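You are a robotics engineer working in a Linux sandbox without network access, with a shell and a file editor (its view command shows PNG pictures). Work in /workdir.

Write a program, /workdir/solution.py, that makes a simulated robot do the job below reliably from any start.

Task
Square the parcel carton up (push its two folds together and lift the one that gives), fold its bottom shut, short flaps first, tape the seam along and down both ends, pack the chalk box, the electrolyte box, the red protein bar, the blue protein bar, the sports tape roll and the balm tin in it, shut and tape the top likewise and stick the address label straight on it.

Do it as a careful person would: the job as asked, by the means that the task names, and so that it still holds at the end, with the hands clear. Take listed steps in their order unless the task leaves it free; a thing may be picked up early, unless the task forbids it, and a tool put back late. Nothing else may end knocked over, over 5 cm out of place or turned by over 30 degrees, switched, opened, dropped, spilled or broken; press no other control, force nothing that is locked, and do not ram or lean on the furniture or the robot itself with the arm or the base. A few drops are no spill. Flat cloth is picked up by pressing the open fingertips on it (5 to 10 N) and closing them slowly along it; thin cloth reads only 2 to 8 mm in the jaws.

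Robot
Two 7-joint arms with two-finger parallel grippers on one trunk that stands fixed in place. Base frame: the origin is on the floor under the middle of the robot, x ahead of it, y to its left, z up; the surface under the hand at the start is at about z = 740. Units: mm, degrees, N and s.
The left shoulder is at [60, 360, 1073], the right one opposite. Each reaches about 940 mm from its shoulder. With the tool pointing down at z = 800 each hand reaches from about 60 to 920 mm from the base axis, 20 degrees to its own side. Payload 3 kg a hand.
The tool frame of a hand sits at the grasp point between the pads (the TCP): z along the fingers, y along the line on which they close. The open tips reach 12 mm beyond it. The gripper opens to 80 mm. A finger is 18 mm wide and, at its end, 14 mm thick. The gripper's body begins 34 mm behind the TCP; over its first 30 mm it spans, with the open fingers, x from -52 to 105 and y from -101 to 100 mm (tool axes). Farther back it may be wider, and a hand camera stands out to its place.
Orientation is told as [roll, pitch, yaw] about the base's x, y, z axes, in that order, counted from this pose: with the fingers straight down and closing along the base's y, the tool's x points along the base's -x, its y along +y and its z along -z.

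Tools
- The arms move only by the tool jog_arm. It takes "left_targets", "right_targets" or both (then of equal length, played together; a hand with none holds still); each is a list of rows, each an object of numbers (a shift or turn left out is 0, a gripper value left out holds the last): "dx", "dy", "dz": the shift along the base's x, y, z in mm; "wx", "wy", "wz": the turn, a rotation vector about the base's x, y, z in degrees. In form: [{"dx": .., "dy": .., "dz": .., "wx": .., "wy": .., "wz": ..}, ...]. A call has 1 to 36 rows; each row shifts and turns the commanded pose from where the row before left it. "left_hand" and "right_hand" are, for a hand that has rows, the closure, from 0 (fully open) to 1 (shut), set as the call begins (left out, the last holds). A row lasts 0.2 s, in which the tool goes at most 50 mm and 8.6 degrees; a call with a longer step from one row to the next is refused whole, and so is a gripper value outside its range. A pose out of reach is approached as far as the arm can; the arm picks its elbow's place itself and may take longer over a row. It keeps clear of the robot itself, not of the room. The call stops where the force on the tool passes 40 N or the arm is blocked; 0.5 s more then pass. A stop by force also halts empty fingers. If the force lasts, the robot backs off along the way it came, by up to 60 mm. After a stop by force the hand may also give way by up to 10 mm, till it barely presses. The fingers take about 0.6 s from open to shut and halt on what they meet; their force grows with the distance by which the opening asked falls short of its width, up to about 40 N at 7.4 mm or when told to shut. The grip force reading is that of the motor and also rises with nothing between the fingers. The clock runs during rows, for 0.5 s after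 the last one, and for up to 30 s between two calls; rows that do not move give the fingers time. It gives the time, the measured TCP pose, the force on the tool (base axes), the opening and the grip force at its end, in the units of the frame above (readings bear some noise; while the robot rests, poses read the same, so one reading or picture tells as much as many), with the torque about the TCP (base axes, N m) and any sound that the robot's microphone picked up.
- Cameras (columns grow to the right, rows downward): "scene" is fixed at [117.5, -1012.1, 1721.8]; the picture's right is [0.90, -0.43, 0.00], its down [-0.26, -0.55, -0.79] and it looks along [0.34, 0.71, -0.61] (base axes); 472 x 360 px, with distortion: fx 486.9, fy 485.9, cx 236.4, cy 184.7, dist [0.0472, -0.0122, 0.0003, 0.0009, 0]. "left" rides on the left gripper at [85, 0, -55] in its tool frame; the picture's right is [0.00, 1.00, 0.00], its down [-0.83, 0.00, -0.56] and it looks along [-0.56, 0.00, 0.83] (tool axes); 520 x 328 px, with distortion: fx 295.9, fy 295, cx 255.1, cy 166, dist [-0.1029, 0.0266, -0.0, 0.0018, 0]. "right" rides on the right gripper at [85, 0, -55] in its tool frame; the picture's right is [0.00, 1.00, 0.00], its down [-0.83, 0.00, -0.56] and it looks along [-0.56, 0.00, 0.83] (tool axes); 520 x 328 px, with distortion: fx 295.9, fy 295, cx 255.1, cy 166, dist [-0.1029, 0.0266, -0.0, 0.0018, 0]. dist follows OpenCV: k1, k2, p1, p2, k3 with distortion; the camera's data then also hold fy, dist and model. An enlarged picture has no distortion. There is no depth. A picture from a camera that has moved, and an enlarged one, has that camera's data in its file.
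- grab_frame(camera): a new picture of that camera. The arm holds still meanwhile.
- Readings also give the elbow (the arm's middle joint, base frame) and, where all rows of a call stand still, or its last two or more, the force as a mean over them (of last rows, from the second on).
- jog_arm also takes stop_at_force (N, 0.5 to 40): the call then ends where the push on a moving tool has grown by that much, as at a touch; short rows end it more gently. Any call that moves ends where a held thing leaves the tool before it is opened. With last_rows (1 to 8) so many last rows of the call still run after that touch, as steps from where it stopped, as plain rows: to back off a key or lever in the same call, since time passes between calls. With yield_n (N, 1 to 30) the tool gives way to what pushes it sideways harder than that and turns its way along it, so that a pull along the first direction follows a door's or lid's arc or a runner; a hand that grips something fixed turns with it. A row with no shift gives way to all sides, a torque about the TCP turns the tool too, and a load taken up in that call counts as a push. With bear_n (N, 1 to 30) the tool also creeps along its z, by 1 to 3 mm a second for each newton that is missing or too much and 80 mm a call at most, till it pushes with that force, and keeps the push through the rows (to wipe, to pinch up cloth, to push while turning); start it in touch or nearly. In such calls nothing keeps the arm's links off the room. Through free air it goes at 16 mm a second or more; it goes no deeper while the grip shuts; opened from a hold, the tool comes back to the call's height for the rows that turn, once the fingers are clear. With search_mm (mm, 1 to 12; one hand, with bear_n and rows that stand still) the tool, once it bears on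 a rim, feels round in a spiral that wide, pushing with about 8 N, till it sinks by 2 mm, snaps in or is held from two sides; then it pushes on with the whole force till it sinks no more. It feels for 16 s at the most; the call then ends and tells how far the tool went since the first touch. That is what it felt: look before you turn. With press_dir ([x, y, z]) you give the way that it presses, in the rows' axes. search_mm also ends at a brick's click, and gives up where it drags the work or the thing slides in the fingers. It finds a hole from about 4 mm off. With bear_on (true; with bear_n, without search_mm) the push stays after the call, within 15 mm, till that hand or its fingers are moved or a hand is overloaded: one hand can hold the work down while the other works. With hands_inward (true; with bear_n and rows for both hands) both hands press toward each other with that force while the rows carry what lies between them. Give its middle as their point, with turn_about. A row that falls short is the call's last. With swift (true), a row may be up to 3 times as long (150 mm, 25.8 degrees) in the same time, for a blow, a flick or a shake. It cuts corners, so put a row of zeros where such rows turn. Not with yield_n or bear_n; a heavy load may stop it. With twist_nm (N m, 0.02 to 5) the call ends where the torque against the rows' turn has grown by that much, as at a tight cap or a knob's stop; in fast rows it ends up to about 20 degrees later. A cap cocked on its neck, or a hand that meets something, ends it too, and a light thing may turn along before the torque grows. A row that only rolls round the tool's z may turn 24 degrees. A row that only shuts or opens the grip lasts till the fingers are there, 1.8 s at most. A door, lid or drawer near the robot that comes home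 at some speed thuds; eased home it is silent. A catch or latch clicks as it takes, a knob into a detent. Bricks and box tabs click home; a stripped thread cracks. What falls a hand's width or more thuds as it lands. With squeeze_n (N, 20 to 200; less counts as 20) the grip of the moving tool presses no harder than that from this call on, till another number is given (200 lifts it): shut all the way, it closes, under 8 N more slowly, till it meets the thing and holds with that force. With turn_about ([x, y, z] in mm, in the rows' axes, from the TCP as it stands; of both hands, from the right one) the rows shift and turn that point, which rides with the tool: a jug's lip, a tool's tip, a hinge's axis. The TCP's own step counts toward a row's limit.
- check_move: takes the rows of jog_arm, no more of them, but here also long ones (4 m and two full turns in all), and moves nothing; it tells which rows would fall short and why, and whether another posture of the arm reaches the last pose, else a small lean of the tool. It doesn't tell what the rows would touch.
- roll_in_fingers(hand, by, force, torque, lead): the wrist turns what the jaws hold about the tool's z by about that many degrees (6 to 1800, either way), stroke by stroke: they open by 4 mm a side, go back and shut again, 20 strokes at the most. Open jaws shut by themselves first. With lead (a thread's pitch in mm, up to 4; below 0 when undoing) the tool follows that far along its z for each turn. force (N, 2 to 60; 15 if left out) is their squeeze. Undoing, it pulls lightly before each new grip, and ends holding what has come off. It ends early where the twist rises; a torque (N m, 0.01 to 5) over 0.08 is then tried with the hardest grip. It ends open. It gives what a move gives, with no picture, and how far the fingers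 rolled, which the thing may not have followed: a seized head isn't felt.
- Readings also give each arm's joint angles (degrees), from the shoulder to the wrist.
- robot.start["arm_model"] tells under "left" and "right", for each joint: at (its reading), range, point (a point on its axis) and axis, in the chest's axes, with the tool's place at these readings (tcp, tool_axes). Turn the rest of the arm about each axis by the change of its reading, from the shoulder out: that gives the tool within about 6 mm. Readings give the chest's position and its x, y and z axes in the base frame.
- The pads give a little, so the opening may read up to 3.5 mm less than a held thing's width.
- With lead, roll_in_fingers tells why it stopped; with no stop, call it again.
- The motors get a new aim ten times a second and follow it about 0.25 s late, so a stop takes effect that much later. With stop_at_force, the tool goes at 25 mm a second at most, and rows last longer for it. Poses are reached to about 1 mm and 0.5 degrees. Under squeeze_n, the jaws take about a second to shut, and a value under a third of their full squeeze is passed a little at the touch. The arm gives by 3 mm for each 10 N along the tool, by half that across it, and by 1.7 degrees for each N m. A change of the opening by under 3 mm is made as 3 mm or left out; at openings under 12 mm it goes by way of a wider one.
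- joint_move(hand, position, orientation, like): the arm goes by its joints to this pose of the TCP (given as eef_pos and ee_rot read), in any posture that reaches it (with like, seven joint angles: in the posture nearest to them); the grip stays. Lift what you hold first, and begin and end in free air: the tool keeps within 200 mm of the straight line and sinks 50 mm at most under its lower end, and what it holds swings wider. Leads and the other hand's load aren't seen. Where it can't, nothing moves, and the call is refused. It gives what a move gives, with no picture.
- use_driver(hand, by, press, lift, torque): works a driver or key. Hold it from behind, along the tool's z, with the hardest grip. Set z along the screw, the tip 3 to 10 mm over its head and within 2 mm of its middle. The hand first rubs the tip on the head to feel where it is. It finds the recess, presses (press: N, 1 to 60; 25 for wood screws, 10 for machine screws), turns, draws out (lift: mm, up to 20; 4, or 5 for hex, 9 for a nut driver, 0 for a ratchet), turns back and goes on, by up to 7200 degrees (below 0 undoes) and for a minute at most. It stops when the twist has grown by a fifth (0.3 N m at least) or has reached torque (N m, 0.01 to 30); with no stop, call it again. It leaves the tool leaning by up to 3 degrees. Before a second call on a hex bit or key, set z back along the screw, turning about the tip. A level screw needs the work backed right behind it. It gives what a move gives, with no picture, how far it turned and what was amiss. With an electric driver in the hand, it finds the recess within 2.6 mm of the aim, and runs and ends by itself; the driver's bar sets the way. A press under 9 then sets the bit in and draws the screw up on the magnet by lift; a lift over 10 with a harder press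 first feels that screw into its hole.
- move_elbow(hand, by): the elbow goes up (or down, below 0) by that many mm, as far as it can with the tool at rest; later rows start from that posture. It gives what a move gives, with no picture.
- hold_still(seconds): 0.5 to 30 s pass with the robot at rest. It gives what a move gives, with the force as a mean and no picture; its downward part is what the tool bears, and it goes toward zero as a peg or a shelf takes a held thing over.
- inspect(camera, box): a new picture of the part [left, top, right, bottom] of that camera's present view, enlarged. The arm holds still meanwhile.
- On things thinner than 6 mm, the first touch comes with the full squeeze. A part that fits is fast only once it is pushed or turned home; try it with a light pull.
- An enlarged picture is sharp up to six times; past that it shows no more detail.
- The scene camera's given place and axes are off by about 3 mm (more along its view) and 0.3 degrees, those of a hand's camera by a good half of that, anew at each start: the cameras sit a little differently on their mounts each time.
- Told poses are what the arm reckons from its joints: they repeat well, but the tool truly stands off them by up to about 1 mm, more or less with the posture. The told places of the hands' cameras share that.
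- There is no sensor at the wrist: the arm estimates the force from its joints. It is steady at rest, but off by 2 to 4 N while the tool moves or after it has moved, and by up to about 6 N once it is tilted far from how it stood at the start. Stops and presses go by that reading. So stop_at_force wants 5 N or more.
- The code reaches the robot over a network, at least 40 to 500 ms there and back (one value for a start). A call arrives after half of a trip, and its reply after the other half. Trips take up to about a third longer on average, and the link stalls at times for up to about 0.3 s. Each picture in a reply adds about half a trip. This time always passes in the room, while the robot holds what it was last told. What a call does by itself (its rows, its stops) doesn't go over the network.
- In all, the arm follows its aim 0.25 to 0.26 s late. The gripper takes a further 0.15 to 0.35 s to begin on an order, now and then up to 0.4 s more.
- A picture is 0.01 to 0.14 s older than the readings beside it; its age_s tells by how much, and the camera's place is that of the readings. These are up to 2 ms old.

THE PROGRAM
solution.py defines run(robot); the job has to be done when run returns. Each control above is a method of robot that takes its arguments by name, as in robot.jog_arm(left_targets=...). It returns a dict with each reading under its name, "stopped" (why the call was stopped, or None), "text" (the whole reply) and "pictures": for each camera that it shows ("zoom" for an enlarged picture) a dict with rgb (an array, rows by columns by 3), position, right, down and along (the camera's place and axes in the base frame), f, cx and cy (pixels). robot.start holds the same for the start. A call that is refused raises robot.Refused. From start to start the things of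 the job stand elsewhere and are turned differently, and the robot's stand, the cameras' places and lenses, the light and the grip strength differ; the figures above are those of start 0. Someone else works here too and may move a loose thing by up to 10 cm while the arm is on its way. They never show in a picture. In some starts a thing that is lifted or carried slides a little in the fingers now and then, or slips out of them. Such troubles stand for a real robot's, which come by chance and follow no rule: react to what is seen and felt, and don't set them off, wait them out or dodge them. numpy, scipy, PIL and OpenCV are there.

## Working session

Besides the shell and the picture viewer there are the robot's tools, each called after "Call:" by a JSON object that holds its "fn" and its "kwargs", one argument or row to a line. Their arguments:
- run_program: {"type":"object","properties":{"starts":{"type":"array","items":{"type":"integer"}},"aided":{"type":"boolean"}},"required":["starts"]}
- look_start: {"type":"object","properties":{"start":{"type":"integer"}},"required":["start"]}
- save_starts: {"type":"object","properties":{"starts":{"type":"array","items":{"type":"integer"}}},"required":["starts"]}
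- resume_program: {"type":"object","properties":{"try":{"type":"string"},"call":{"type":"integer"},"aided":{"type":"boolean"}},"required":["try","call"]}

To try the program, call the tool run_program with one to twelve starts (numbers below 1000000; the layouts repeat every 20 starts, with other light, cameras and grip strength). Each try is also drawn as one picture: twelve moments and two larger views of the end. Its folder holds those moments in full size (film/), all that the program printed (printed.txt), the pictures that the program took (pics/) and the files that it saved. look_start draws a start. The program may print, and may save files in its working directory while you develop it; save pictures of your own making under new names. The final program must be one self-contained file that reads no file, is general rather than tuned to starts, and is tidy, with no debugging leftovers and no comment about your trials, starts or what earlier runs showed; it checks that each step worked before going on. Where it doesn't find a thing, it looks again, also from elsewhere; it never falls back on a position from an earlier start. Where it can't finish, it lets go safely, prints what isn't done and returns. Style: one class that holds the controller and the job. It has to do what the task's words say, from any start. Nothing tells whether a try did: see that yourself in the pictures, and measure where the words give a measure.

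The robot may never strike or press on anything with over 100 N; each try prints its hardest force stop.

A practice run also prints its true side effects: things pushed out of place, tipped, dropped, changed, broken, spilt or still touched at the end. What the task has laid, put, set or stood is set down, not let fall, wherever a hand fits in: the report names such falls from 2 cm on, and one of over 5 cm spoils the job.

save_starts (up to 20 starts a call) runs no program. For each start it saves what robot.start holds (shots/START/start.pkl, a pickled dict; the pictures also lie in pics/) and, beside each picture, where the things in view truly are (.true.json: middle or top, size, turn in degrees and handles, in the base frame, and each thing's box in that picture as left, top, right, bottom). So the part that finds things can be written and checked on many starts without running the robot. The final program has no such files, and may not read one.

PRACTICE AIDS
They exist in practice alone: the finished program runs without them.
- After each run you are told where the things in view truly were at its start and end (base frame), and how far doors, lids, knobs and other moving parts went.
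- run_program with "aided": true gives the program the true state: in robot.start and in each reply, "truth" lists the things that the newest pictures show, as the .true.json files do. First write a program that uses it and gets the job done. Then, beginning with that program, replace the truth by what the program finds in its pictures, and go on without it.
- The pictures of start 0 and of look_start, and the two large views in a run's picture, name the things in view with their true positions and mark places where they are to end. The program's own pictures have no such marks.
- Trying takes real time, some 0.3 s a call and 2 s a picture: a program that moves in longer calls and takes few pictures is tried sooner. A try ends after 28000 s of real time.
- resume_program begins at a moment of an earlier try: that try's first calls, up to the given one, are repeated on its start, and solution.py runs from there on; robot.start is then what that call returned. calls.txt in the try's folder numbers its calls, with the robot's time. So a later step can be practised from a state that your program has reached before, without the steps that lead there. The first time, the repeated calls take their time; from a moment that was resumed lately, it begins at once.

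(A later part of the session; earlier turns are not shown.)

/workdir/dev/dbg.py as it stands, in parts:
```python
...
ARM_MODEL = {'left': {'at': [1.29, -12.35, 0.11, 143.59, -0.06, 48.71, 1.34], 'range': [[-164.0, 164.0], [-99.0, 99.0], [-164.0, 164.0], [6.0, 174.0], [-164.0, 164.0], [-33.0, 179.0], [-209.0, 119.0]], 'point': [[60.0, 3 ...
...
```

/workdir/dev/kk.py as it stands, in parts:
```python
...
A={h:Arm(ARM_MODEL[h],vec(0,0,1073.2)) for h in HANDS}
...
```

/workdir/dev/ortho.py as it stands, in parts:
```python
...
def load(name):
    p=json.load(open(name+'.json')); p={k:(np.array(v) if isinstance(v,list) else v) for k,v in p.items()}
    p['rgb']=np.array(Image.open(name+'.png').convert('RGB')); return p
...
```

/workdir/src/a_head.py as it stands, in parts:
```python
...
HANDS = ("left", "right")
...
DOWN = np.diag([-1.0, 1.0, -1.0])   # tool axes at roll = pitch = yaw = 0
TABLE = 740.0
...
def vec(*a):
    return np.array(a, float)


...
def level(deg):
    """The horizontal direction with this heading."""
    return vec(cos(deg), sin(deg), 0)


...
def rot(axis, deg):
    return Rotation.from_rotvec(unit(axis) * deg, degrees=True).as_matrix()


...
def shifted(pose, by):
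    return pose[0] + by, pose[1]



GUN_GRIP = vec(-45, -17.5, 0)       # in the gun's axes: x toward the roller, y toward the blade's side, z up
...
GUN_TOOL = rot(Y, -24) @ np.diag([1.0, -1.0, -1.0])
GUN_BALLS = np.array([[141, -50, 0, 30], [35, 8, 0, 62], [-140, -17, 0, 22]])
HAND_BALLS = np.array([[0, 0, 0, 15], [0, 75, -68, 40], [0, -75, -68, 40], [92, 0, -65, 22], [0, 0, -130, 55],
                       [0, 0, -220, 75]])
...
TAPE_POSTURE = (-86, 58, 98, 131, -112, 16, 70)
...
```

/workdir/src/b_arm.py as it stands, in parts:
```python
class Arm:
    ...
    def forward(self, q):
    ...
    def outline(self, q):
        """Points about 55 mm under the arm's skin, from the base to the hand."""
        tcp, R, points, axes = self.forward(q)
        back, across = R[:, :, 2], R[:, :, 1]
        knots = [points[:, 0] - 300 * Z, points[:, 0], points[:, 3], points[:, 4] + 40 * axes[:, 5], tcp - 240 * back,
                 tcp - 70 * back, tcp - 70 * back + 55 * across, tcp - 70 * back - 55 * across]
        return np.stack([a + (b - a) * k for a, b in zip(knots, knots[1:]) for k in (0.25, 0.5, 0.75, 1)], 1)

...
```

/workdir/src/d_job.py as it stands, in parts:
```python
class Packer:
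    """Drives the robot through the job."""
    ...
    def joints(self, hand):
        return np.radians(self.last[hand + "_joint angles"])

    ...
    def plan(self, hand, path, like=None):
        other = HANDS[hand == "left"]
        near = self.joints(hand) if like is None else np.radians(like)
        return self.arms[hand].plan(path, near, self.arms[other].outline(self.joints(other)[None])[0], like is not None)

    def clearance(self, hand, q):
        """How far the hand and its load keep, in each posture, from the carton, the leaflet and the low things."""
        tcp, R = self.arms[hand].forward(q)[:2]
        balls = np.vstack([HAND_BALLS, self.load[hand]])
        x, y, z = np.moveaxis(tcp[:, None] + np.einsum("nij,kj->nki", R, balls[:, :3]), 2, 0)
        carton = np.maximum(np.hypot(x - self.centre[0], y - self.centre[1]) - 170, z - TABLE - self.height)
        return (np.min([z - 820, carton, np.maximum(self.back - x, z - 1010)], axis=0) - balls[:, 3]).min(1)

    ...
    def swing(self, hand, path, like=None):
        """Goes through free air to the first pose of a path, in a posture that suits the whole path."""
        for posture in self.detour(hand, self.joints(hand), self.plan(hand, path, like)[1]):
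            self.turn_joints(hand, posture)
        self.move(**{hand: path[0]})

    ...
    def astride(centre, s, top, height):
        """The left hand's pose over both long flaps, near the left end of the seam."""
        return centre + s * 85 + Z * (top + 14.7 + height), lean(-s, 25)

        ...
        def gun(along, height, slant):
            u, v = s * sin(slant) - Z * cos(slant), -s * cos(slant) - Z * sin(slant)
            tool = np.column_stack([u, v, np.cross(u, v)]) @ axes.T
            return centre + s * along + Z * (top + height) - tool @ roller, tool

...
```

```bash
cd /workdir && cat src/b_arm.py src/d_job.py
```

```text
class Arm:
    """Kinematics of one arm, for many postures at once; used to choose grasps and postures."""

    def __init__(self, model, chest):
        self.at = np.radians(model["at"])
        self.low, self.high = np.radians(model["range"]).T
        self.points = np.array(model["point"]) + chest
        self.axes = np.array([unit(a) for a in model["axis"]])
        self.tcp = np.array(model["tcp"]) + chest
        self.tool = Rotation.from_matrix(np.array(model["tool_axes"]).T).as_matrix()

    def forward(self, q):
        R, shift = np.tile(np.eye(3), (len(q), 1, 1)), np.zeros((len(q), 3))
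        points, axes = [], []
        for k in range(7):
            points.append(R @ self.points[k] + shift)
            axes.append(R @ self.axes[k])
            turn = Rotation.from_rotvec(np.outer(q[:, k] - self.at[k], self.axes[k])).as_matrix()
            shift = shift + np.einsum("nij,nj->ni", R, self.points[k] - turn @ self.points[k])
            R = R @ turn
        return R @ self.tcp + shift, R @ self.tool, np.stack(points, 1), np.stack(axes, 1)

    def outline(self, q):
        """Points about 55 mm under the arm's skin, from the base to the hand."""
        tcp, R, points, axes = self.forward(q)
        back, across = R[:, :, 2], R[:, :, 1]
        knots = [points[:, 0] - 300 * Z, points[:, 0], points[:, 3], points[:, 4] + 40 * axes[:, 5], tcp - 240 * back,
                 tcp - 70 * back, tcp - 70 * back + 55 * across, tcp - 70 * back - 55 * across]
        return np.stack([a + (b - a) * k for a, b in zip(knots, knots[1:]) for k in (0.25, 0.5, 0.75, 1)], 1)

    def solve(self, pose, q, rounds, other):
        """Postures near q for the pose, and the room they leave to the joint limits and to both arms."""
        for k in range(rounds + 1):
            tcp, R, points, axes = self.forward(q)
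            miss = np.hstack([(pose[0] - tcp) / 300,
                              Rotation.from_matrix(pose[1] @ R.transpose(0, 2, 1)).as_rotvec()])
            if k == rounds:
                break
            J = np.concatenate([np.cross(axes, tcp[:, None] - points) / 300, axes], 2).transpose(0, 2, 1)
            inverse = J.transpose(0, 2, 1) @ np.linalg.inv(J @ J.transpose(0, 2, 1) + 1e-3 * np.eye(6))
            dq = (inverse @ miss[..., None])[..., 0]
            if k < rounds - 3:
                away = np.exp((self.low - q) / 0.3) - np.exp((q - self.high) / 0.3)
                dq += 0.1 * ((np.eye(7) - inverse @ J) @ away[..., None])[..., 0]
            dq *= np.minimum(1, 0.4 / np.maximum(1e-9, abs(dq).max(1)))[:, None]
            q = np.clip(q + dq, self.low, self.high)
        room = np.degrees(np.minimum(q - self.low, self.high - q)).min(1)
        room -= np.maximum(0, 300 * np.linalg.norm(miss, axis=1) - 2)
        own = self.outline(q)
        apart = np.linalg.norm(own[:, 8:, None] - other, axis=3).min((1, 2))
        folded = np.linalg.norm(own[:, 11:, None] - own[:, None, :4], axis=3).min((1, 2))
        elbow_up = points[:, 3, 2] - points[:, 0, 2]
        return q, np.min([room, (apart - 120) / 2, (folded - 120) / 2, elbow_up / 2], axis=0)

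    def plan(self, path, near, other, keep=False):
        """The room that the best posture leaves along a path, and that posture at its first pose.

        With keep, only postures of the same kind as near are tried.
        """
        seeds = np.random.default_rng(0).uniform(0.6 * self.low, 0.6 * self.high, (24, 7))
        seeds[:, :3] = seeds[:, :3] * 0.6 + vec(0, 0.5, 0)
        if keep:
            seeds = near + 0.2 * seeds[:8]
        first, room = self.solve(path[0], np.vstack([near, seeds]), 30, other)
        q = first
        for a, b in zip(path, path[1:]):
            for pose in blend(a, b, between(a, b, 80, 20)):
                q, now = self.solve(pose, q, 6, other)
                room = np.minimum(room, now)
        best = np.argmax(np.minimum(room, 35) - 2 * abs(first - near)[:, :5].sum(1) - 20 * (first[:, 1] < -0.8))
        return room[best], first[best]


class Packer:
    """Drives the robot through the job."""

    def __init__(self, robot):
        self.robot = robot
        self.last = robot.start
        chest = np.array(self.last["chest position"], float)
        self.arms = {h: Arm(self.last["arm_model"][h], chest) for h in HANDS}
        self.aim = {h: self.pose(h) for h in HANDS}
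        self.load = {h: np.zeros((0, 4)) for h in HANDS}
        self.centre, self.height, self.back = vec(520, -20, TABLE), 275, 1e4

    # ---- moving ----

    def pose(self, hand):
        turn = Rotation.from_euler("xyz", self.last[hand + "_ee_rot"], degrees=True)
        return np.array(self.last[hand + "_eef_pos"], float), turn.as_matrix() @ DOWN

    def force(self, hand):
        return np.array(self.last[hand + "_wrist_force"], float)

    def opening(self, hand):
        return float(self.last[hand + "_opening"])

    def joints(self, hand):
        return np.radians(self.last[hand + "_joint angles"])

    def move(self, step=45, turn=8, jaws=None, may_stop=False, **options):
        """Takes the hands through lists of poses together; jaws gives openings in mm. Tells if it was stopped."""
        ways = {h: options.pop(h) for h in HANDS if h in options}
        ways = {h: way if isinstance(way, list) else [way] for h, way in ways.items()}
        paths = {h: [self.aim[h]] for h in ways}
        for k in range(max(map(len, ways.values()))):
            goals = {h: way[min(k, len(way) - 1)] for h, way in ways.items()}
            n = max(between(paths[h][-1], goals[h], step, turn) for h in ways)
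            for h in ways:
                paths[h] += blend(paths[h][-1], goals[h], n)
        for h, opening in (jaws or {}).items():
            options[h + "_hand"] = float(np.clip(1 - opening / 80, 0, 1))
        for k in range(0, len(next(iter(paths.values()))) - 1, 36):
            for h, path in paths.items():
                options[h + "_targets"] = [self.row(a, b) for a, b in zip(path[k:k + 36], path[k + 1:k + 37])]
            self.last = self.robot.jog_arm(**options)
            short = [line for line in self.last["text"].splitlines() if "out of reach" in line or "would meet" in line]
            why = self.last["stopped"] or "".join(short)
            if why:
                self.aim.update({h: self.pose(h) for h in ways})
                if may_stop:
                    return why
                raise Trouble(why)
        self.aim.update({h: path[-1] for h, path in paths.items()})
        return None

    @staticmethod
    def row(a, b):
        turn = Rotation.from_matrix(b[1] @ a[1].T).as_rotvec(degrees=True)
        return dict(zip(("dx", "dy", "dz", "wx", "wy", "wz"), map(float, np.r_[b[0] - a[0], turn])))

    def nudge(self, hand, by, **options):
        return self.move(**{hand: shifted(self.aim[hand], by)}, **options)

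    def set_jaws(self, hand, opening, **options):
        """Opens or shuts the jaws, waits for them and gives their opening."""
        self.move(**{hand: [self.aim[hand]] * 4}, jaws={hand: opening}, **options)
        return self.opening(hand)

    def wait(self, seconds):
        for part in np.diff(np.linspace(0, seconds, int(np.ceil(seconds / 30)) + 1)):
            self.last = self.robot.hold_still(seconds=float(part))

    def plan(self, hand, path, like=None):
        other = HANDS[hand == "left"]
        near = self.joints(hand) if like is None else np.radians(like)
        return self.arms[hand].plan(path, near, self.arms[other].outline(self.joints(other)[None])[0], like is not None)

    def clearance(self, hand, q):
        """How far the hand and its load keep, in each posture, from the carton, the leaflet and the low things."""
        tcp, R = self.arms[hand].forward(q)[:2]
        balls = np.vstack([HAND_BALLS, self.load[hand]])
        x, y, z = np.moveaxis(tcp[:, None] + np.einsum("nij,kj->nki", R, balls[:, :3]), 2, 0)
        carton = np.maximum(np.hypot(x - self.centre[0], y - self.centre[1]) - 170, z - TABLE - self.height)
        return (np.min([z - 820, carton, np.maximum(self.back - x, z - 1010)], axis=0) - balls[:, 3]).min(1)

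    def detour(self, hand, start, goal):
        """Postures that lead from start to goal; the hand is raised where the even way would graze something."""
        arm, even = self.arms[hand], np.linspace(start, goal, 5)
        wanted = min(20, *self.clearance(hand, even[[0, -1]])) - 5
        tcp, R = arm.forward(even)[:2]
        stops, rises = even.copy(), np.zeros(5)
        for _ in range(20):
            spare = np.array([self.clearance(hand, np.linspace(a, b, 6)).min() for a, b in zip(stops, stops[1:])])
            if spare.min() > wanted:
                break
            pair = spare.argmin() + np.arange(2)
            k = pair[self.clearance(hand, stops[pair]).argmin()]
            rises[k] += 35
            stops[k] = arm.solve((tcp[k] + Z * rises[k], R[k]), stops[k:k + 1], 3, FAR_AWAY)[0][0]
        else: self.trace("swing%d" % spare.min())
        return [stops[k] for k in range(5) if rises[k] or 0 < k < 4 and rises[k - 1] + rises[k + 1]] + [goal]

    def swing(self, hand, path, like=None):
        """Goes through free air to the first pose of a path, in a posture that suits the whole path."""
        for posture in self.detour(hand, self.joints(hand), self.plan(hand, path, like)[1]):
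            self.turn_joints(hand, posture)
        self.move(**{hand: path[0]})

    def turn_joints(self, hand, goal, halvings=3):
        """Moves the joints evenly to a posture; a way that the robot finds too curved is taken in parts."""
        tcp, R = self.arms[hand].forward(goal[None])[:2]
        try:
            self.last = self.robot.joint_move(
                hand=hand, position=tcp[0].tolist(), like=np.degrees(goal).tolist(),
                orientation=Rotation.from_matrix(R[0] @ DOWN).as_euler("xyz", degrees=True).tolist())
        except self.robot.Refused as why:
            self.trace("refused " + str(why)[:70])
            if not halvings:
                raise Trouble(str(why))
            self.turn_joints(hand, (self.joints(hand) + goal) / 2, halvings - 1)
            return self.turn_joints(hand, goal, halvings - 1)
        self.aim[hand] = self.pose(hand)
        if self.last["stopped"]:
            raise Trouble(self.last["stopped"])

    def park(self, hand):
        side = 1 if hand == "left" else -1
        self.swing(hand, [(vec(430, 500 * side, 1130), DOWN)], like=[-20, -5, 0, 125, 0, 55, -20])

    # ---- erecting the carton ----

    def open_tube(self, fold, e, offset):
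        """Pushes the folds together, lifts the right one and holds the tube open till the creases keep some set.

        fold is the middle of the left fold, e points to the right one, which is met offset mm from its middle.
        """
        n = np.cross(Z, e)

        def slide(angle):
            return 180 * (1 - cos(min(angle, 75)))

        def left(angle, press):
            tilt = np.interp(angle, [42, 60, 75, 88], [0, 12, 29, 39])
            clear = np.interp(angle, [12, 30, 75, 88], [1.2, 4, 4, 14])
            under = max(0, clear + 18 * sin(tilt) - 5) * cos(angle) / sin(angle)
            along = slide(angle) + under - 12 * sin(tilt) - 9 * cos(tilt) + press
            return fold + e * along + n * offset / 3 + Z * (clear + 12 * cos(tilt) + 9 * sin(tilt)), lean(e, tilt)

        def right(angle, press, slid):
            edge = fold + e * (slid + 240 + 170 * cos(angle)) + n * offset + Z * (170 * sin(angle) + 1.5)
            return edge + e * (9 - press) + Z * 8, lean(-e, 0)

        beside = left(2, -7), right(2, -7, 0)
        inside = shifted(beside[0], e * 22 + Z * 13), shifted(beside[1], -e * 22 + Z * 17)
        self.move(left=shifted(inside[0], Z * 170), right=shifted(inside[1], Z * 170), jaws=dict(left=64, right=6))
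        self.move(left=shifted(inside[0], Z * 20), right=shifted(inside[1], Z * 20))
        self.move(left=[inside[0], shifted(inside[0], -e * 22), beside[0]],
                  right=[inside[1], shifted(inside[1], e * 22), beside[1]], step=4)
        self.move(left=left(2, 13), right=right(2, 13, 0), step=3)
        angles = np.r_[3, 4, 5, 6, 8, 10, 12, np.linspace(15, 75, 20), 78, 81]
        presses = np.interp(angles, [6, 12, 25, 45], [13, 6, 3, 1.5])
        self.move(left=[left(a, p) for a, p in zip(angles, presses)],
                  right=[right(a, p, slide(a)) for a, p in zip(angles, presses)])
        self.trace("open")
        self.wait(22)
        self.move(left=left(75, 0), right=right(75, 0, slide(75)))
        self.move(right=[right(a, (a - 75) / 2, slide(75)) for a in np.linspace(70, 40, 7)], step=12)
        self.nudge("left", -e * 25, step=6)
        self.move(left=(self.aim["left"][0] - e * 25 + Z * 260, lean(e, 0)), right=shifted(self.aim["right"], Z * 160))
        return fold + e * slide(75)

    def stand_up(self, middle, e, half, goal, seam):
        """Pinches the upper long flap of the lying carton and turns it up, so that the carton stands at goal.

        middle is the centre of the walls, e runs along them to the right, and half is how far the carton reaches
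        beyond its middle, away from the robot.
        """
        n, rise = np.cross(Z, e), middle[2] - TABLE
        swivel = wrap(seam - heading(-e))
        grip = middle + e * 35 - n * 112 + Z * (rise - 1.75)

        def path(skew, side):
            tool = frame(rot(Z, skew) @ n, Z * side)
            before = grip - tool[:, 2] * 65
            poses = [(before + Z * 150, tool), (before, tool), (grip, tool)]
            for k in np.linspace(0, 1, 13):
                turn = rot(Z, swivel * k * k) @ rot(-e, 90 * k)
                height = 70 + half * sin(90 * k) + rise * cos(90 * k)
                centre = (middle + (goal - middle) * k) * vec(1, 1, 0) + Z * (TABLE + height)
                poses.append((centre + turn @ (grip - middle), turn @ tool))
            return poses + [shifted(poses[-1], -Z * 62)]

        ways = [(h, path(skew, side)) for h, skew, side in
                (("left", 0, 1), ("left", -15, 1), ("left", 0, -1), ("right", 15, 1), ("right", 0, -1))]
        hand, way = max(ways, key=lambda w: self.plan(*w)[0])
        self.set_jaws(hand, 80)
        self.swing(hand, way)
        self.move(**{hand: way[1]})
        self.move(**{hand: way[2]}, step=20)
        self.set_jaws(hand, 0)
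        self.trace(hand + " pinched")
        self.move(**{hand: way[3:]}, step=20, turn=5)
        self.trace("turned")
        self.nudge(hand, -Z * 8, step=3)
        self.set_jaws(hand, 40)
        self.nudge(hand, Z * 50, step=25)
        self.nudge(hand, Z * 50, may_stop=True)
        self.trace("stands")

    def true_up(self, centre, s, slant, goal, seam):
        """Pinches both short flaps of the standing tube and shears it past square, so that it ends square at goal."""
        turn = wrap(seam - heading(s))

        def pinch(hand, angle, share):
            side = 1 if hand == "left" else -1
            along = rot(Z, turn * share) @ s
            outward = side * rot(Z, angle - 90) @ along
            middle = centre + (goal - centre) * share
            return middle + side * 120 * along + 1.5 * outward + Z * 252, frame(-Z, side * outward)

        for h in HANDS:
            self.set_jaws(h, 70)
            self.swing(h, [shifted(pinch(h, slant, 0), Z * 80), pinch(h, slant, 0), pinch(h, 133, 1)])
        self.move(**{h: pinch(h, slant, 0) for h in HANDS}, step=15)
        self.move(**{h: [self.aim[h]] * 4 for h in HANDS}, jaws=dict(left=0, right=0))
        self.trace("pinched")
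        self.move(**{h: [pinch(h, a, k) for a, k in np.linspace((slant, 0), (133, 1), 24)] for h in HANDS}, step=10)
        self.trace("th134")
        self.wait(27)
        self.move(**{h: [pinch(h, a, 1) for a in np.linspace(133, 87, 12)] for h in HANDS}, step=10)
        self.trace("th87")
        self.move(**{h: [self.aim[h]] * 4 for h in HANDS}, jaws=dict(left=40, right=40))
        self.move(**{h: shifted(self.aim[h], Z * 80) for h in HANDS})
        self.trace("square")

    # ---- folding ----

    @staticmethod
    def on_flap(hinge, inward, angle, radius, tool, gap=0):
        """The pose in which the fingertips touch a flap, folded by this angle, at a radius from its hinge."""
        outer = Z * sin(angle) - inward * cos(angle)
        spot = hinge + radius * (Z * cos(angle) + inward * sin(angle)) + (2 + gap) * outer
        corner = vec(9, 14, 12) * np.clip(-tool.T @ outer / 0.15, -1, 1)
        return spot - tool @ vec(corner[0], corner[1], 12), tool

    def fold_short(self, centre, s, top, seconds):
        """Bends both short flaps in at once, well past level, and holds them there till they keep their set."""
        far = np.cross(s, Z)
        inward = dict(left=-s, right=s)

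        def pose(hand, angle, gap=0):
            z = inward[hand] * sin(42) - Z * cos(42)
            hinge = centre - inward[hand] * 121.5 + far * 22 + Z * (top - 6)
            radius = np.interp(angle, [0, 70, 135], [70, 58, 42])
            return self.on_flap(hinge, inward[hand], angle, radius, frame(z, np.cross(z, -far)), gap)

        angles = np.linspace(0, 125, 22)
        for h in HANDS:
            self.set_jaws(h, 0)
            self.swing(h, [shifted(pose(h, 0, 70), Z * 100)] + [pose(h, a) for a in angles[::7]])
        self.move(**{h: [pose(h, 0, 70), pose(h, 0, 20)] for h in HANDS})
        self.move(**{h: [pose(h, a) for a in angles] for h in HANDS}, step=15)
        self.trace("short")
        self.wait(seconds)
        self.move(**{h: shifted(self.aim[h], Z * 170 - inward[h] * 80) for h in HANDS}, step=25)
        self.trace("shortoff")

    @staticmethod
    def astride(centre, s, top, height):
        """The left hand's pose over both long flaps, near the left end of the seam."""
        return centre + s * 85 + Z * (top + 14.7 + height), lean(-s, 25)

    def fold_long(self, centre, s, top):
        """Holds the short flaps down, creases each long flap by its end and leaves the left hand holding all shut."""
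        far = np.cross(s, Z)

        def hold(height):
            return centre + Z * (top + 7.5 + height), lean(-far, 24, False)

        def pinch(side, angle, out=0):
            turn = rot(s, -angle * side)
            return centre + far * 87 * side + Z * (top - 2) - s * (98 + out) + turn @ Z * 68, turn @ lean(s, 70, False)

        def crease(side, start, end):
            self.move(right=[pinch(side, angle) for angle in np.linspace(start, end, 8)[1:]], step=15)

        def take(side):
            self.move(right=pinch(side, 0, 50), jaws=dict(right=44))
            self.move(right=pinch(side, 0), step=20)
            if not 1 < self.set_jaws("right", 0) < 8:
                raise Trouble("the long flap is not in the fingers")

        def let_go(side, angle):
            self.set_jaws("right", 30)
            self.move(right=pinch(side, angle, 55), step=15)

        self.set_jaws("left", 80)
        self.swing("left", [hold(130), hold(0), self.astride(centre, s, top, 130), self.astride(centre, s, top, 0)])
        self.swing("right", [shifted(pinch(-1, 0, 90), Z * 40), pinch(-1, 0), pinch(-1, 68), pinch(1, 0), pinch(1, 68)])
        take(-1)
        self.move(left=hold(45))
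        self.move(left=hold(0), step=8)
        self.trace("hold")
        crease(-1, 0, 40)
        self.trace("f40")
        self.move(left=[shifted(hold(60), s * 10 + far * 15), shifted(hold(130), s * 60 + far * 20),
                        self.astride(centre, s, top, 130)])
        crease(-1, 40, 68)
        self.wait(15)
        crease(-1, 68, 40)
        let_go(-1, 40)
        self.trace("f1")
        take(1)
        crease(1, 0, 68)
        self.wait(5)
        crease(1, 68, 45)
        self.move(left=self.astride(centre, s, top, 75))
        self.move(left=self.astride(centre, s, top, 44), step=8)
        self.trace("f2")
        let_go(1, 45)
        self.move(left=self.astride(centre, s, top, 0), step=6, jaws=dict(left=66))
        self.move(left=self.astride(centre, s, top, -7), step=3)
        self.nudge("right", Z * 100 - s * 60)
        self.trace("shut")

    # ---- taping ----

    def take_gun(self, centre, yaw):
        """Lifts the tape gun by its handle, which comes to rest against the back of the hand."""
        axes = rot(Z, yaw)
        grip = centre + axes @ GUN_GRIP, axes @ GUN_TOOL
        self.set_jaws("right", 56)
        self.swing("right", [shifted(grip, Z * 120), grip, shifted(grip, Z * 150)])
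        self.move(right=shifted(grip, Z * 35))
        self.move(right=grip, step=10)
        self.set_jaws("right", 0)
        self.trace("gripped", "right")
        self.nudge("right", Z * 30, step=5)
        self.nudge("right", Z * 120, step=20)
        self.load["right"] = np.c_[(GUN_BALLS[:, :3] - GUN_GRIP) @ GUN_TOOL, GUN_BALLS[:, 3]]
        self.trace("lifted", "right")

    def tape(self, centre, s, top):
        """Rolls the gun up the right end, along the seam and down the left end, and cuts the tape there."""
        far = np.cross(s, Z)
        axes, roller = GUN_TOOL.T, GUN_TOOL.T @ (GUN_ROLLER - GUN_GRIP)

        def gun(along, height, slant):
            u, v = s * sin(slant) - Z * cos(slant), -s * cos(slant) - Z * sin(slant)
            tool = np.column_stack([u, v, np.cross(u, v)]) @ axes.T
            return centre + s * along + Z * (top + height) - tool @ roller, tool

        def brace(height):
            return centre + far * 76 + s * 60 + Z * (top + 15 + height), lean(-far, 36)

        def roll(step, *stations):
            """Moves the roller on straight lines through (along, height, slant) stations."""
            poses = []
            for station in stations:
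                n = int(np.ceil(max(abs(vec(*station) - at) / (step, step, 3)))) or 1
                poses += [gun(*p) for p in np.linspace(at, station, n + 1)[1:]]
                at[:] = station
            self.move(right=poses)

        wall = 123.3 + 12
        at = vec(-wall - 40, 60, 12)
        if getattr(self,"skip",0): at[:]=(-10,10,5); self.aim["right"]=gun(*at)
        else:
            self.swing("right", [gun(*at), gun(-wall, -55, 12), gun(-wall, 12, 12), gun(0, 12, 0), gun(wall, 12, -48),
                                 gun(wall, -55, -50), gun(wall + 10, -55, -30)], TAPE_POSTURE)
            roll(30, (-wall - 40, -55, 12), (-wall - 10, -55, 12))
            roll(3, (-wall + 6, -55, 12))
            self.trace("wall")
            roll(6, (-wall + 6, -12, 12))
            self.trace("up")
            roll(4, (-wall + 5, 0, 12), (-wall + 6, 9, 12), (-wall + 12, 12, 12), (-wall + 22, 10, 12))
            roll(12, (-20, 10, 5))
            self.trace("top")
        self.move(left=shifted(self.astride(centre, s, top, 70), s * 40))
        self.swing("left", [shifted(brace(70), s * 30), brace(0)], BRACE_POSTURE)
        self.move(left=brace(15))
        self.move(left=brace(-8), step=4)
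        self.trace("brace")
        roll(10, (wall - 14, 10, -46))
        self.trace("end")
        roll(4, (wall - 7, 9, -48), (wall - 2, 4, -50), (wall - 4, -5, -50), (wall - 6, -15, -50))
        self.trace("corner")
        roll(6, (wall - 6, -55, -50))
        self.trace("down")
        roll(4, (wall - 5, -55, -40), (wall - 3, -55, -34))
        self.trace("cut")
        roll(10, (wall + 30, -55, -34))
        roll(20, (wall + 30, 90, -25))
        self.trace("off")
```

```bash
cd /workdir && cat dev/dbg.py dev/e1.py dev/mk.sh dev/kk.py dev/last.sh dev/ortho.py; ls dev src runs | head -200
```

```text
import json, time
VERBOSE = False; TORQUE = ()
from PIL import Image
def log(*a):
    print(*a, file=open('log.txt', 'a'))
def _keep(self, pic, name):
    Image.fromarray(pic['rgb']).save(f'{name}.png')
    json.dump({k: (v.tolist() if isinstance(v, np.ndarray) else v) for k, v in pic.items() if k != 'rgb'}, open(f'{name}.json', 'w'))
def _state(self, cam='scene', name=None):
    rep = self.robot.grab_frame(camera=cam)
    if name: _keep(self, rep['pictures'][cam], name)
    self.T = {t['name']: t for t in rep.get('truth', [])}
    return self.T
def _trace(self, tag, cam='scene'):
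    self.k = getattr(self, 'k', 0) + 1
    if VERBOSE: log("      ", *[str(self.pose(h)[0].round(1)) for h in HANDS])
    snd = [l for l in self.last['text'].split('\n') if 'heard' in l]
    T = _state(self, cam, f't{self.k:02d}_{tag}')
    c = T.get('parcel carton', {})
    ang = {''.join(w[0] for w in n.split()[2:]) if not n.startswith('parcel carton b') else 'k' + ''.join(w[0] for w in n.split()[3:]): t['now'] for n, t in T.items() if 'now' in t}
    f = lambda h: str(np.round(self.force(h)).astype(int).tolist()).replace(' ', '') + (' T' + str(np.round(self.last[h + '_ft_torque'], 2).tolist()).replace(' ', '') if h in TORQUE else '') + ' o%.1f' % self.opening(h) + ' m%.0f' % np.degrees(np.minimum(self.joints(h) - self.arms[h].low, self.arms[h].high - self.joints(h))).min()
    log(tag, 't%.0f' % self.last['clock'], [int(x) for x in c.get('centre', [])], c.get('yaw'), c.get('tilt'), ' '.join(f'{k}={v:.0f}' for k, v in sorted(ang.items()) if abs(v) > 0.5), 'L', f('left'), 'R', f('right'), *snd)
Packer.trace = _trace; Packer.state = _state; Packer.keep = _keep
_init = Packer.__init__
def _init2(self, robot):
    if 'arm_model' not in robot.start: robot.start['arm_model'] = ARM_MODEL
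    _init(self, robot)
Packer.__init__ = _init2
def truth0(robot):
    return {t['name']: t for t in robot.start['truth']}
ARM_MODEL = {'left': {'at': [1.29, -12.35, 0.11, 143.59, -0.06, 48.71, 1.34], 'range': [[-164.0, 164.0], [-99.0, 99.0], [-164.0, 164.0], [6.0, 174.0], [-164.0, 164.0], [-33.0, 179.0], [-209.0, 119.0]], 'point': [[60.0, 360.0, 0.0], [60.0, 360.0, 0.0], [-7.6, 361.5, 308.7], [73.0, 359.5, 326.3], [416.0, 351.3, 135.3], [416.0, 351.3, 135.3], [504.1, 349.2, 28.3]], 'axis': [[0.0, 0.0, -1.0], [0.0225, 0.9997, 0.0], [0.2139, -0.0048, -0.9768], [0.0244, 0.9997, 0.0004], [-0.7518, 0.0181, 0.6592], [0.0251, 0.9997, 0.0012], [-0.0009, -0.0012, 1.0]], 'slides': [False, False, False, False, False, False, False], 'tcp': [504.2, 349.3, -71.7], 'tool_axes': [[-1.0, 0.0018, -0.0009], [0.0018, 1.0, 0.0012], [0.0009, 0.0012, -1.0]]}, 'right': {'at': [30.84, -3.15, 4.28, 127.99, 0.32, 55.28, 34.98], 'range': [[-164.0, 164.0], [-99.0, 99.0], [-164.0, 164.0], [6.0, 174.0], [-164.0, 164.0], [-33.0, 179.0], [-209.0, 119.0]], 'point': [[60.0, -360.0, 0.0], [60.0, -360.0, 0.0], [45.1, -368.9, 315.5], [112.5, -321.5, 320.0], [409.2, -113.6, 168.3], [409.2, -113.6, 168.3], [481.1, -63.4, 61.1]], 'axis': [[0.0, 0.0, 1.0], [-0.5126, 0.8586, 0.0], [-0.0471, -0.0281, 0.9985], [-0.5752, 0.818, -0.0041], [0.6726, 0.4701, -0.5715], [-0.5726, 0.8198, 0.0005], [-0.0023, -0.001, -1.0]], 'slides': [False, False, False, False, False, False, False], 'tcp': [480.9, -63.5, -38.9], 'tool_axes': [[-1.0, 0.0008, 0.0023], [0.0008, 1.0, -0.001], [-0.0023, -0.001, -1.0]]}}

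def look_at(b, hand, target, along, dist):
    cam = frame(unit(along), np.cross(along, Z) * -1 if abs(unit(along)[2]) < 0.99 else Y); R = cam @ frame(vec(-0.56, 0, 0.83), Y).T
    return target - unit(along) * dist - R @ vec(85, 0, -55), R
def true_pose(b, s, near, hand='right'):
    """centre and seam direction of the standing carton from the truth"""
    T = dict(b.state())
    if sum('pivot' in t and 'flap' in n for n, t in T.items()) < 2:
        b.swing(hand, [(near + vec(60, 0, 450), DOWN)]); T.update(b.state(hand)); b.nudge(hand, vec(0, 250 if hand == 'left' else -250, 0))
    cs = []; ss = []
    for n, t in T.items():
        if 'flap' in n and 'pivot' in t:
            ax = unit(vec(*t['axis'][:2], 0)); long = n.split()[2] in ('front', 'back'); nr = np.cross(ax, Z)
            cs.append([vec(*t['pivot'][:2], TABLE) + k * nr * (87 if long else 121.5) for k in (1, -1)])
            if long: ss.append(ax * np.sign(ax @ s))
    c = np.mean([min(c, key=lambda p: np.linalg.norm((p - near)[:2])) for c in cs], 0)
    s = unit(np.mean(ss, 0)) if ss else s
    log('   pose', c.round(1), round(heading(s), 1), len(cs))
    return c, s
def true_gun(b, near):
    for d in (vec(60, 0, 350), vec(160, 0, 350), vec(0, -60, 380), vec(120, 60, 420)):
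        b.swing('right', [(near + d, DOWN)]); g = b.state('right').get('red tape gun') or b.state().get('red tape gun')
        if g: log('   gun', g['centre'], g['yaw']); return vec(*g['centre']), g['yaw']
JOINTS = ()
_move = Packer.move; _tj = Packer.turn_joints
def _move2(self, *a, **k):
    try: return _move(self, *a, **k)
    finally:
        for h in JOINTS:
            if h in k: log('      q', h[0], np.degrees(self.joints(h)).round().astype(int).tolist(), self.pose(h)[0].round().astype(int).tolist())
def _tj2(self, hand, goal, *a):
    _tj(self, hand, goal, *a)
    if hand in JOINTS: log('      J', np.degrees(goal).round().astype(int).tolist(), '->', np.degrees(self.joints(hand)).round().astype(int).tolist())
Packer.move = _move2; Packer.turn_joints = _tj2
TORQUE=('right',)
def run(robot):
    b=Packer(robot); c=vec(512,-13,740); s=level(116); b.centre=c; b.height=190; b.skip=1
    b.aim['left']=b.astride(c,s,189,-7)
    try:
        b.tape(c,s,189)
        b.nudge('left',Z*60+Y*20+X*40)
        b.swing('right',[shifted(b.aim['right'],-s*420+Z*40)],TAPE_POSTURE)
        b.swing('left',[viewpoint(c+s*123+Z*160,-s,55,260)]); b.trace('leftend','left')
        b.swing('left',[viewpoint(c+Z*189,-s,25,330)]); b.trace('topview','left')
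    except Trouble as t: log('TROUBLE',t); b.trace('x')
#!/bin/bash
cd /workdir; cat src/[a-y]_*.py dev/dbg.py ${1:-dev/e1.py} > solution.py; python3 -c "import ast;ast.parse(open('solution.py').read())"
import sys; sys.path.insert(0,'dev')
import glob
for _f in sorted(glob.glob('src/[a-y]_*.py')): exec(open(_f).read())
exec([l for l in open('dev/dbg.py').read().split('\n') if l.startswith('ARM_MODEL')][0])
A={h:Arm(ARM_MODEL[h],vec(0,0,1073.2)) for h in HANDS}
NEAR=np.radians([-20, -5, 0, 125, 0, 55, -20]); FAR=np.array([[5000,0,0.]])
np.set_printoptions(suppress=True,precision=0,linewidth=200)
def gun(c,s,top,along,height,slant):
    u, v = s * sin(slant) - Z * cos(slant), -s * cos(slant) - Z * sin(slant)
    tool = np.column_stack([u, v, np.cross(u, v)]) @ GUN_TOOL
    return c + s * along + Z * (top + height) - tool @ GUN_TOOL.T @ (GUN_ROLLER - GUN_GRIP), tool
def tapeway(c,s,top):
    w=135.3; g=lambda *a: gun(c,s,top,*a)
def seg(a,b,n): return a[:,None]+(b-a)[:,None]*np.linspace(0,1,n)[None,:,None]
HAND=np.array([[0,y,z,32] for y in (-72,-36,0,36,72) for z in (-62,-78)]+[[92,0,-65,22],[60,0,-85,10],[-36,0,-62,20],[0,0,-5,14],[55,0,-125,32]],float)
GUN=np.array([[u,-17.5,0,20] for u in (-140,-110,-80,-50)]+[[35+28*np.cos(t),8.5+28*np.sin(t),0,36] for t in np.arange(6)*1.047]+[[135,-40,0,28],[95,-30,0,30]],float)
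def spheres(h,q,gunin=False):
    x,R,P,Ax=A[h].forward(q); fd=P[:,4]-P[:,3]; f=Ax[:,4]*np.sign((Ax[:,4]*fd).sum(1))[:,None]; z=R[:,:,2]
    parts=[(seg(P[:,0],P[:,0]+(P[:,2]-P[:,0])*.8,4),60),(seg(P[:,3]-Ax[:,3]*50,P[:,3]+Ax[:,3]*50,3),60),(seg(P[:,4]-f*340,P[:,4]-f*210,3),60),(seg(P[:,4]-f*170+Ax[:,5]*65,P[:,4]-f*50+Ax[:,5]*80,3),36),
      (seg(P[:,4]-Ax[:,5]*5,P[:,4]+Ax[:,5]*70,2),54),(seg(x-z*245,x-z*130,3),48)]
    H=np.vstack([HAND,np.c_[(GUN[:,:3]-GUN_GRIP)@GUN_TOOL,GUN[:,3]]]) if gunin else HAND
    C=np.concatenate([p for p,r in parts]+[x[:,None]+np.einsum('nij,kj->nki',R,H[:,:3])],1)
    return C,np.concatenate([np.full(p.shape[1],r) for p,r in parts]+[H[:,3]])
def gap(Ca,ra,Cb,rb): return (np.linalg.norm(Ca[...,:,None,:]-Cb[...,None,:,:],axis=-1)-ra[:,None]-rb[None,:]).min((-1,-2))
def follow(h,path,q):
    out=[]; q=q[None]; room=99
    for a,b in zip(path,path[1:]):
        for p in blend(a,b,between(a,b,40,10)):
            q,r=A[h].solve(p,q,6,FAR); out.append(q[0]); room=min(room,r[0])
    return np.array(out),room
#!/bin/bash
ls -d /workdir/runs/*/ | sort -V | tail -1
import numpy as np, cv2, json
from PIL import Image
def load(name):
    p=json.load(open(name+'.json')); p={k:(np.array(v) if isinstance(v,list) else v) for k,v in p.items()}
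    p['rgb']=np.array(Image.open(name+'.png').convert('RGB')); return p
def project(p,P):
    d=np.asarray(P,float)-p['position']; z=d@p['along']; x=d@p['right']/z; y=d@p['down']/z
    if 'dist' in p:
        k1,k2,p1,p2,k3=p['dist']; r2=x*x+y*y; g=1+r2*(k1+r2*(k2+r2*k3))
        x,y=x*g+2*p1*x*y+p2*(r2+2*x*x), y*g+p1*(r2+2*y*y)+2*p2*x*y
    return np.stack([p['cx']+p['f']*x,p['cy']+p.get('fy',p['f'])*y],-1)
def ortho(p,o,u,v,ur,vr,s=4,grid=10):
    U,W=np.meshgrid(np.arange(ur[0],ur[1],1/s),np.arange(vr[1],vr[0],-1/s))
    uv=project(p,np.array(o)+U[...,None]*np.array(u)+W[...,None]*np.array(v)).astype(np.float32)
    im=cv2.remap(p['rgb'],uv[...,0],uv[...,1],cv2.INTER_CUBIC)
    im=(255*(im/255.)**0.7).astype(np.uint8)
    if grid:
        ov=im.copy()
        for g in range(int(np.ceil(ur[0]/grid))*grid,int(ur[1]),grid):
            cv2.line(ov,(int((g-ur[0])*s),0),(int((g-ur[0])*s),im.shape[0]),(0,255,0),1)
        for g in range(int(np.ceil(vr[0]/grid))*grid,int(vr[1]),grid):
            cv2.line(ov,(0,int((vr[1]-g)*s)),(im.shape[1],int((vr[1]-g)*s)),(0,255,0),1)
        im=cv2.addWeighted(im,0.8,ov,0.2,0)
        for g in range(int(np.ceil(ur[0]/grid/2))*grid*2,int(ur[1]),2*grid): cv2.putText(im,str(g),(int((g-ur[0])*s),10),0,0.35,(255,255,0))
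        for g in range(int(np.ceil(vr[0]/grid/2))*grid*2,int(vr[1]),2*grid): cv2.putText(im,str(g),(0,int((vr[1]-g)*s)),0,0.35,(255,255,0))
    return im
dev:
base.py
col.py
dbg.py
e1.py
k1.py
k2.py
k3.py
k5.py
kin.py
kk.py
last.sh
lay.py
mk.sh
mont.py
ortho.py

runs:
002_start1
003_start4
004_start4
005_start19
006_start19
007_start19
008_start19
009_start19
010_start19
011_start19
012_start19
013_start19
014_start19
015_start19
016_start19
017_start19
018_start19
019_start19
020_start2
021_start2
022_start2
023_start2
024_start2
025_start2
026_start2
027_start2
028_start2
029_start2
030_start2
031_start2
032_start2
033_start2
034_start2
035_start2
036_start2
037_start2
038_start2
039_start2
040_start2
041_start2
042_start2
043_start2
044_start2
044_start6
045_start6
046_start6
047_start6
048_start2
048_start6
049_start6
050_start2
050_start6
051_start2
052_start14
052_start2
052_start5
053_start1
053_start14
054_start1
054_start14
055_start1
055_start7
056_start1
056_start7
057_start7
058_start7
059_start7
060_start20
060_start21
060_start22
060_start23
060_start24
060_start25
060_start26
060_start27
060_start28
060_start29
061_start24
062_start24
063_start24
064_start24
065_start24
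066_start24

src:
a_head.py
b_arm.py
d_job.py
```

View /workdir/start0/pics/000_scene.png

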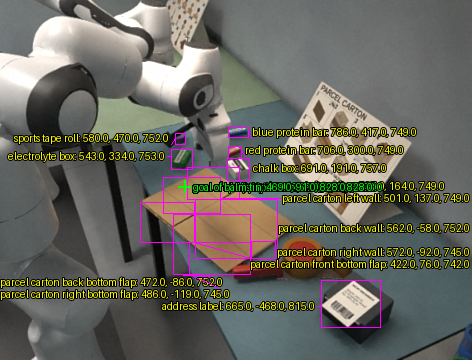

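```bash
cd /workdir && cat dev/lay.py && python3 dev/lay.py 2>&1 | head -80; ls shots | head -30; ls runs/066_start24 runs/060_start20
```

```text
import json,glob,numpy as np
def truth(i):
    T={}
    for f in glob.glob(f'/workdir/shots/{i}/pics/*.true.json'):
        j=json.load(open(f)); j=j if isinstance(j,list) else j.get('things',j)
        for t in j: T['gun' if 'tape gun' in t['name'] else t['name']]=t
    return T
ITEMS=('chalk box','electrolyte box','red protein bar','blue protein bar','sports tape roll','balm tin')
if __name__=='__main__':
  for i in range(20):
    T=truth(i); c=T['parcel carton']; y=np.radians(c['yaw']); e=np.array([np.cos(y),np.sin(y)]); n=np.array([-e[1],e[0]]); f=np.array(c['centre'][:2])+85*e
    loc=lambda p:(int((np.array(p[:2])-f)@e),int((np.array(p[:2])-f)@n))
    g=T.get('gun'); s=''
    if g:
        a=np.radians(g['yaw']); u=np.array([np.cos(a),np.sin(a)]); v=np.array([-u[1],u[0]]); gc=np.array(g['centre'][:2])
        s=f"{g['name']} yaw {g['yaw']:.0f} at {gc.astype(int)} roll {loc(gc+35*u+8.5*v)} hend {loc(gc-153*u-17.5*v)}"
    it=sorted(loc(T[k]['centre']) for k in ITEMS if k in T)[::-1][:3]
    print(i,f.astype(int),int(c['yaw']),s,'items',it,'feeder',loc(T['label feeder']['centre']) if 'label feeder' in T else None)
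0 [535  22] -73  items [(-115, 197), (-215, 243), (-295, 97)] feeder None
1 [546 -82] -90 red tape gun yaw -13 at [ 530 -363] roll (280, 20) hend (263, -169) items [(-137, 207), (-262, -34), (-271, -141)] feeder None
2 [638 -20] -90 red tape gun yaw 2 at [ 637 -306] roll (276, 33) hend (308, -153) items [(-250, 143), (-253, -137), (-296, -29)] feeder (445, 100)
3 [615 -63] -81  items [(-154, -230), (-265, -171), (-272, 187)] feeder None
4 [488 -20] -90  items [(-259, 82), (-288, 189), (-389, 25)] feeder None
5 [611 -54] -96  items [(-273, -105), (-285, 167), (-329, 62)] feeder None
6 [438 -20] -90  items [(-206, 223), (-247, 1), (-295, 160)] feeder None
7 [460  28] -87  items [(-187, 172), (-304, -54), (-341, 190)] feeder None
8 [622 -45] -117  items [(-208, -243), (-283, 79), (-311, -240)] feeder None
9 [438  30] -90  items [(-139, 202), (-272, -20), (-286, 91)] feeder None
10 [588 -70] -90 red tape gun yaw 2 at [ 587 -356] roll (276, 33) hend (308, -153) items [(-108, 196), (-288, 95), (-290, -39)] feeder None
11 [ 511 -136] -77  items [(-101, 249), (-220, 192), (-339, 245)] feeder None
12 [601 -46] -81  items [(-269, 321), (-275, -50), (-286, 60)] feeder None
13 [398 -25] -85  items [(63, 205), (-292, 95), (-304, -71)] feeder None
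14 [512  45] -75 red tape gun yaw -5 at [ 613 -200] roll (267, 68) hend (227, -116) items [(-87, 225), (-306, 102), (-342, 324)] feeder None
15 [596 -98] -58 red tape gun yaw 3 at [ 673 -353] roll (266, -35) hend (198, -212) items [(-64, 284), (-178, 218), (-298, 180)] feeder None
16 [488 -20] -90  items [(-274, 232), (-314, -140), (-417, 157)] feeder None
17 [532  14] -93  items [(-257, 110), (-325, -49), (-406, 86)] feeder None
18 [542  55] -83  items [(38, 212), (-117, 227), (-225, 233)] feeder None
19 [547  28] -79  items [(-134, 231), (-262, -96), (-330, 157)] feeder None
0
1
10
11
12
13
14
15
16
17
18
19
2
3
4
5
6
7
8
9
runs/060_start20:
calls.txt
film
film.png
flat.json
flat.png
items.json
items.png
pics
printed.txt
scene.json
scene.png
solution.py
tools.json
tools.png
truth.json

runs/066_start24:
calls.txt
film
film.png
log.txt
pics
printed.txt
solution.py
t01_brace.json
t01_brace.png
t02_end.json
t02_end.png
t03_corner.json
t03_corner.png
t04_down.json
t04_down.png
t05_cut40.json
t05_cut40.png
t06_cut30.json
t06_cut30.png
t07_cut20.json
t07_cut20.png
t08_away.json
t08_away.png
t09_off.json
t09_off.png
t10_leftend.json
t10_leftend.png
t11_topview.json
t11_topview.png
```

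```bash
cd /workdir && python3 - <<'E'
import re
s=open('src/d_job.py').read()
a=s.index('    def clearance('); b=s.index('    def swing(')
s=s[:a]+'''    def clearance(self, hand, q):
        """How far the hand and its load keep, in each posture, from the things in the room and the other arm."""
        arm, other = self.arms[hand], HANDS[hand == "left"]
        tcp, R = arm.forward(q)[:2]
        balls = np.vstack([HAND_BALLS, self.load[hand]])
        centres = tcp[:, None] + np.einsum("nij,kj->nki", R, balls[:, :3])
        x, y, z = np.moveaxis(centres, 2, 0)
        carton = np.maximum(np.hypot(x - self.centre[0], y - self.centre[1]) - 170, z - TABLE - self.height)
        limbs = np.vstack([self.arms[other].outline(self.joints(other)[None])[0], arm.outline(q[:1])[0, :4]])
        arms = np.linalg.norm(centres[:, :, None] - limbs, axis=3).min(2) - 65
        return (np.min([z - 820, carton, np.maximum(self.back - x, z - 1010), arms], axis=0) - balls[:, 3]).min(1)

    def detour(self, hand, start, goal):
        """Postures that lead from start to goal, with a bulge where the even way would graze something."""
        arm, rng = self.arms[hand], np.random.default_rng(0)
        wanted = min(30, *self.clearance(hand, np.array([start, goal]))) - 5

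        def spare(bulges):
            vias = [np.clip(start + (goal - start) * k + bulges, arm.low + 0.1, arm.high - 0.1) for k in (0.2, 0.8)]
            stops = [start + 0 * bulges, *vias, goal + 0 * bulges]
            q = np.concatenate([np.linspace(a, b, n) for a, b, n in zip(stops, stops[1:], (5, 12, 5))])
            return self.clearance(hand, q.reshape(-1, 7)).reshape(len(q), -1).min(0), np.stack(vias, 1)

        best = np.zeros((1, 7))
        if spare(best)[0][0] > wanted:
            return [goal]
        for spread in (0.3, 0.2, 0.1):
            bulges = np.vstack([best, best + rng.normal(0, spread, (80, 7))])
            room, vias = spare(bulges)
            k = np.argmax(np.minimum(room, wanted) - 15 * np.linalg.norm(bulges, axis=1))
            best = bulges[k:k + 1]
        if room[k] < wanted - 10: self.trace("swing%d" % room[k])
        return [*vias[k], goal]

'''+s[b:]
open('src/d_job.py','w').write(s)
E
cat > dev/k6.py <<'E'
exec(open('dev/kk.py').read())
import time
class R: pass
def fake(ql,qr):
    r=R(); r.start={'chest position':[0,0,1073.2],'arm_model':ARM_MODEL}
    for h,q in (('left',ql),('right',qr)):
        x,Rm=A[h].forward(np.radians(q)[None])[:2]
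        r.start[h+'_eef_pos']=x[0]; r.start[h+'_ee_rot']=Rotation.from_matrix(Rm[0]@DOWN).as_euler('xyz',degrees=True); r.start[h+'_joint angles']=np.array(q,float)
    b=Packer(r); b.trace=lambda *a: print('TRACE',*a); return b
if __name__=='__main__':
  c=vec(512,-13,740); s=level(116)
  for gx,gy,gyaw in ((487,-306,2),(637,-306,2),(437,-306,2),(530,-363,-13)):
   for top in (189,105):
    b=fake([-20,-5,0,125,0,55,-20],[-20,-5,0,125,0,55,-20]); b.centre=c; b.height=top
    ql=b.plan('left',[b.astride(c,s,top,0)])[1]
    b=fake(np.degrees(ql),[-20,-5,0,125,0,55,-20]); b.centre=c; b.height=top
    axes=rot(Z,gyaw); grip=vec(gx,gy,769)+axes@GUN_GRIP, axes@GUN_TOOL
    m,q0=b.plan('right',[shifted(grip,Z*150),grip])
    b.load['right']=np.c_[(GUN_BALLS[:, :3] - GUN_GRIP) @ GUN_TOOL, GUN_BALLS[:, 3]]
    w=135.3; g=lambda *a: gun(c,s,top,*a)
    m1,q1=b.plan('right',[g(-w-40,60,12),g(-w,-55,12),g(-w,12,12),g(0,12,0),g(w,12,-48),g(w,-55,-50)],TAPE_POSTURE)
    t=time.time(); st=[q0]+b.detour('right',q0,q1); t=time.time()-t
    print(gx,top,round(m),round(m1),np.degrees(q0),np.degrees(q1),len(st),[int(b.clearance('right',np.linspace(a,e,30)).min()) for a,e in zip(st,st[1:])],b.clearance('right',np.array([q0,q1])),round(t,2))
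E
python3 dev/k6.py
```

```text
487 189 17 -56 [ -73.   -9.   68.  146. -140.  -16.  -42.] [ -88.   59.  100.  133. -109.   15.   67.] 4 [37, 35, 9] [37. 30.] 0.41
487 105 17 -56 [ -73.   -9.   68.  146. -140.  -16.  -42.] [ -83.   67.   92.  134. -130.   18.   77.] 4 [37, 62, 21] [37. 30.] 0.42
637 189 33 -56 [ -57.   14.   54.  141.  -54.   10. -137.] [ -88.   59.  100.  133. -109.   15.   67.] 4 [33, 46, 7] [33. 30.] 0.33
637 105 33 -56 [ -57.   14.   54.  141.  -54.   10. -137.] [ -83.   67.   92.  134. -130.   18.   77.] 4 [36, 51, 26] [37. 30.] 0.17
437 189 4 -56 [ -36.  -13.   30.  156. -141.  -15.  -43.] [ -88.   59.  100.  133. -109.   15.   67.] 4 [37, 46, 11] [37. 30.] 0.28
437 105 4 -56 [ -36.  -13.   30.  156. -141.  -15.  -43.] [ -83.   67.   92.  134. -130.   18.   77.] 4 [37, 49, 15] [37. 30.] 0.48
530 189 12 -56 [  -8.   -8.   -1.  162.  -48.    2. -129.] [ -88.   59.  100.  133. -109.   15.   67.] 4 [36, 73, 6] [37. 30.] 0.24
530 105 12 -56 [  -8.   -8.   -1.  162.  -48.    2. -129.] [ -83.   67.   92.  134. -130.   18.   77.] 4 [36, 72, 16] [37. 30.] 0.29
```

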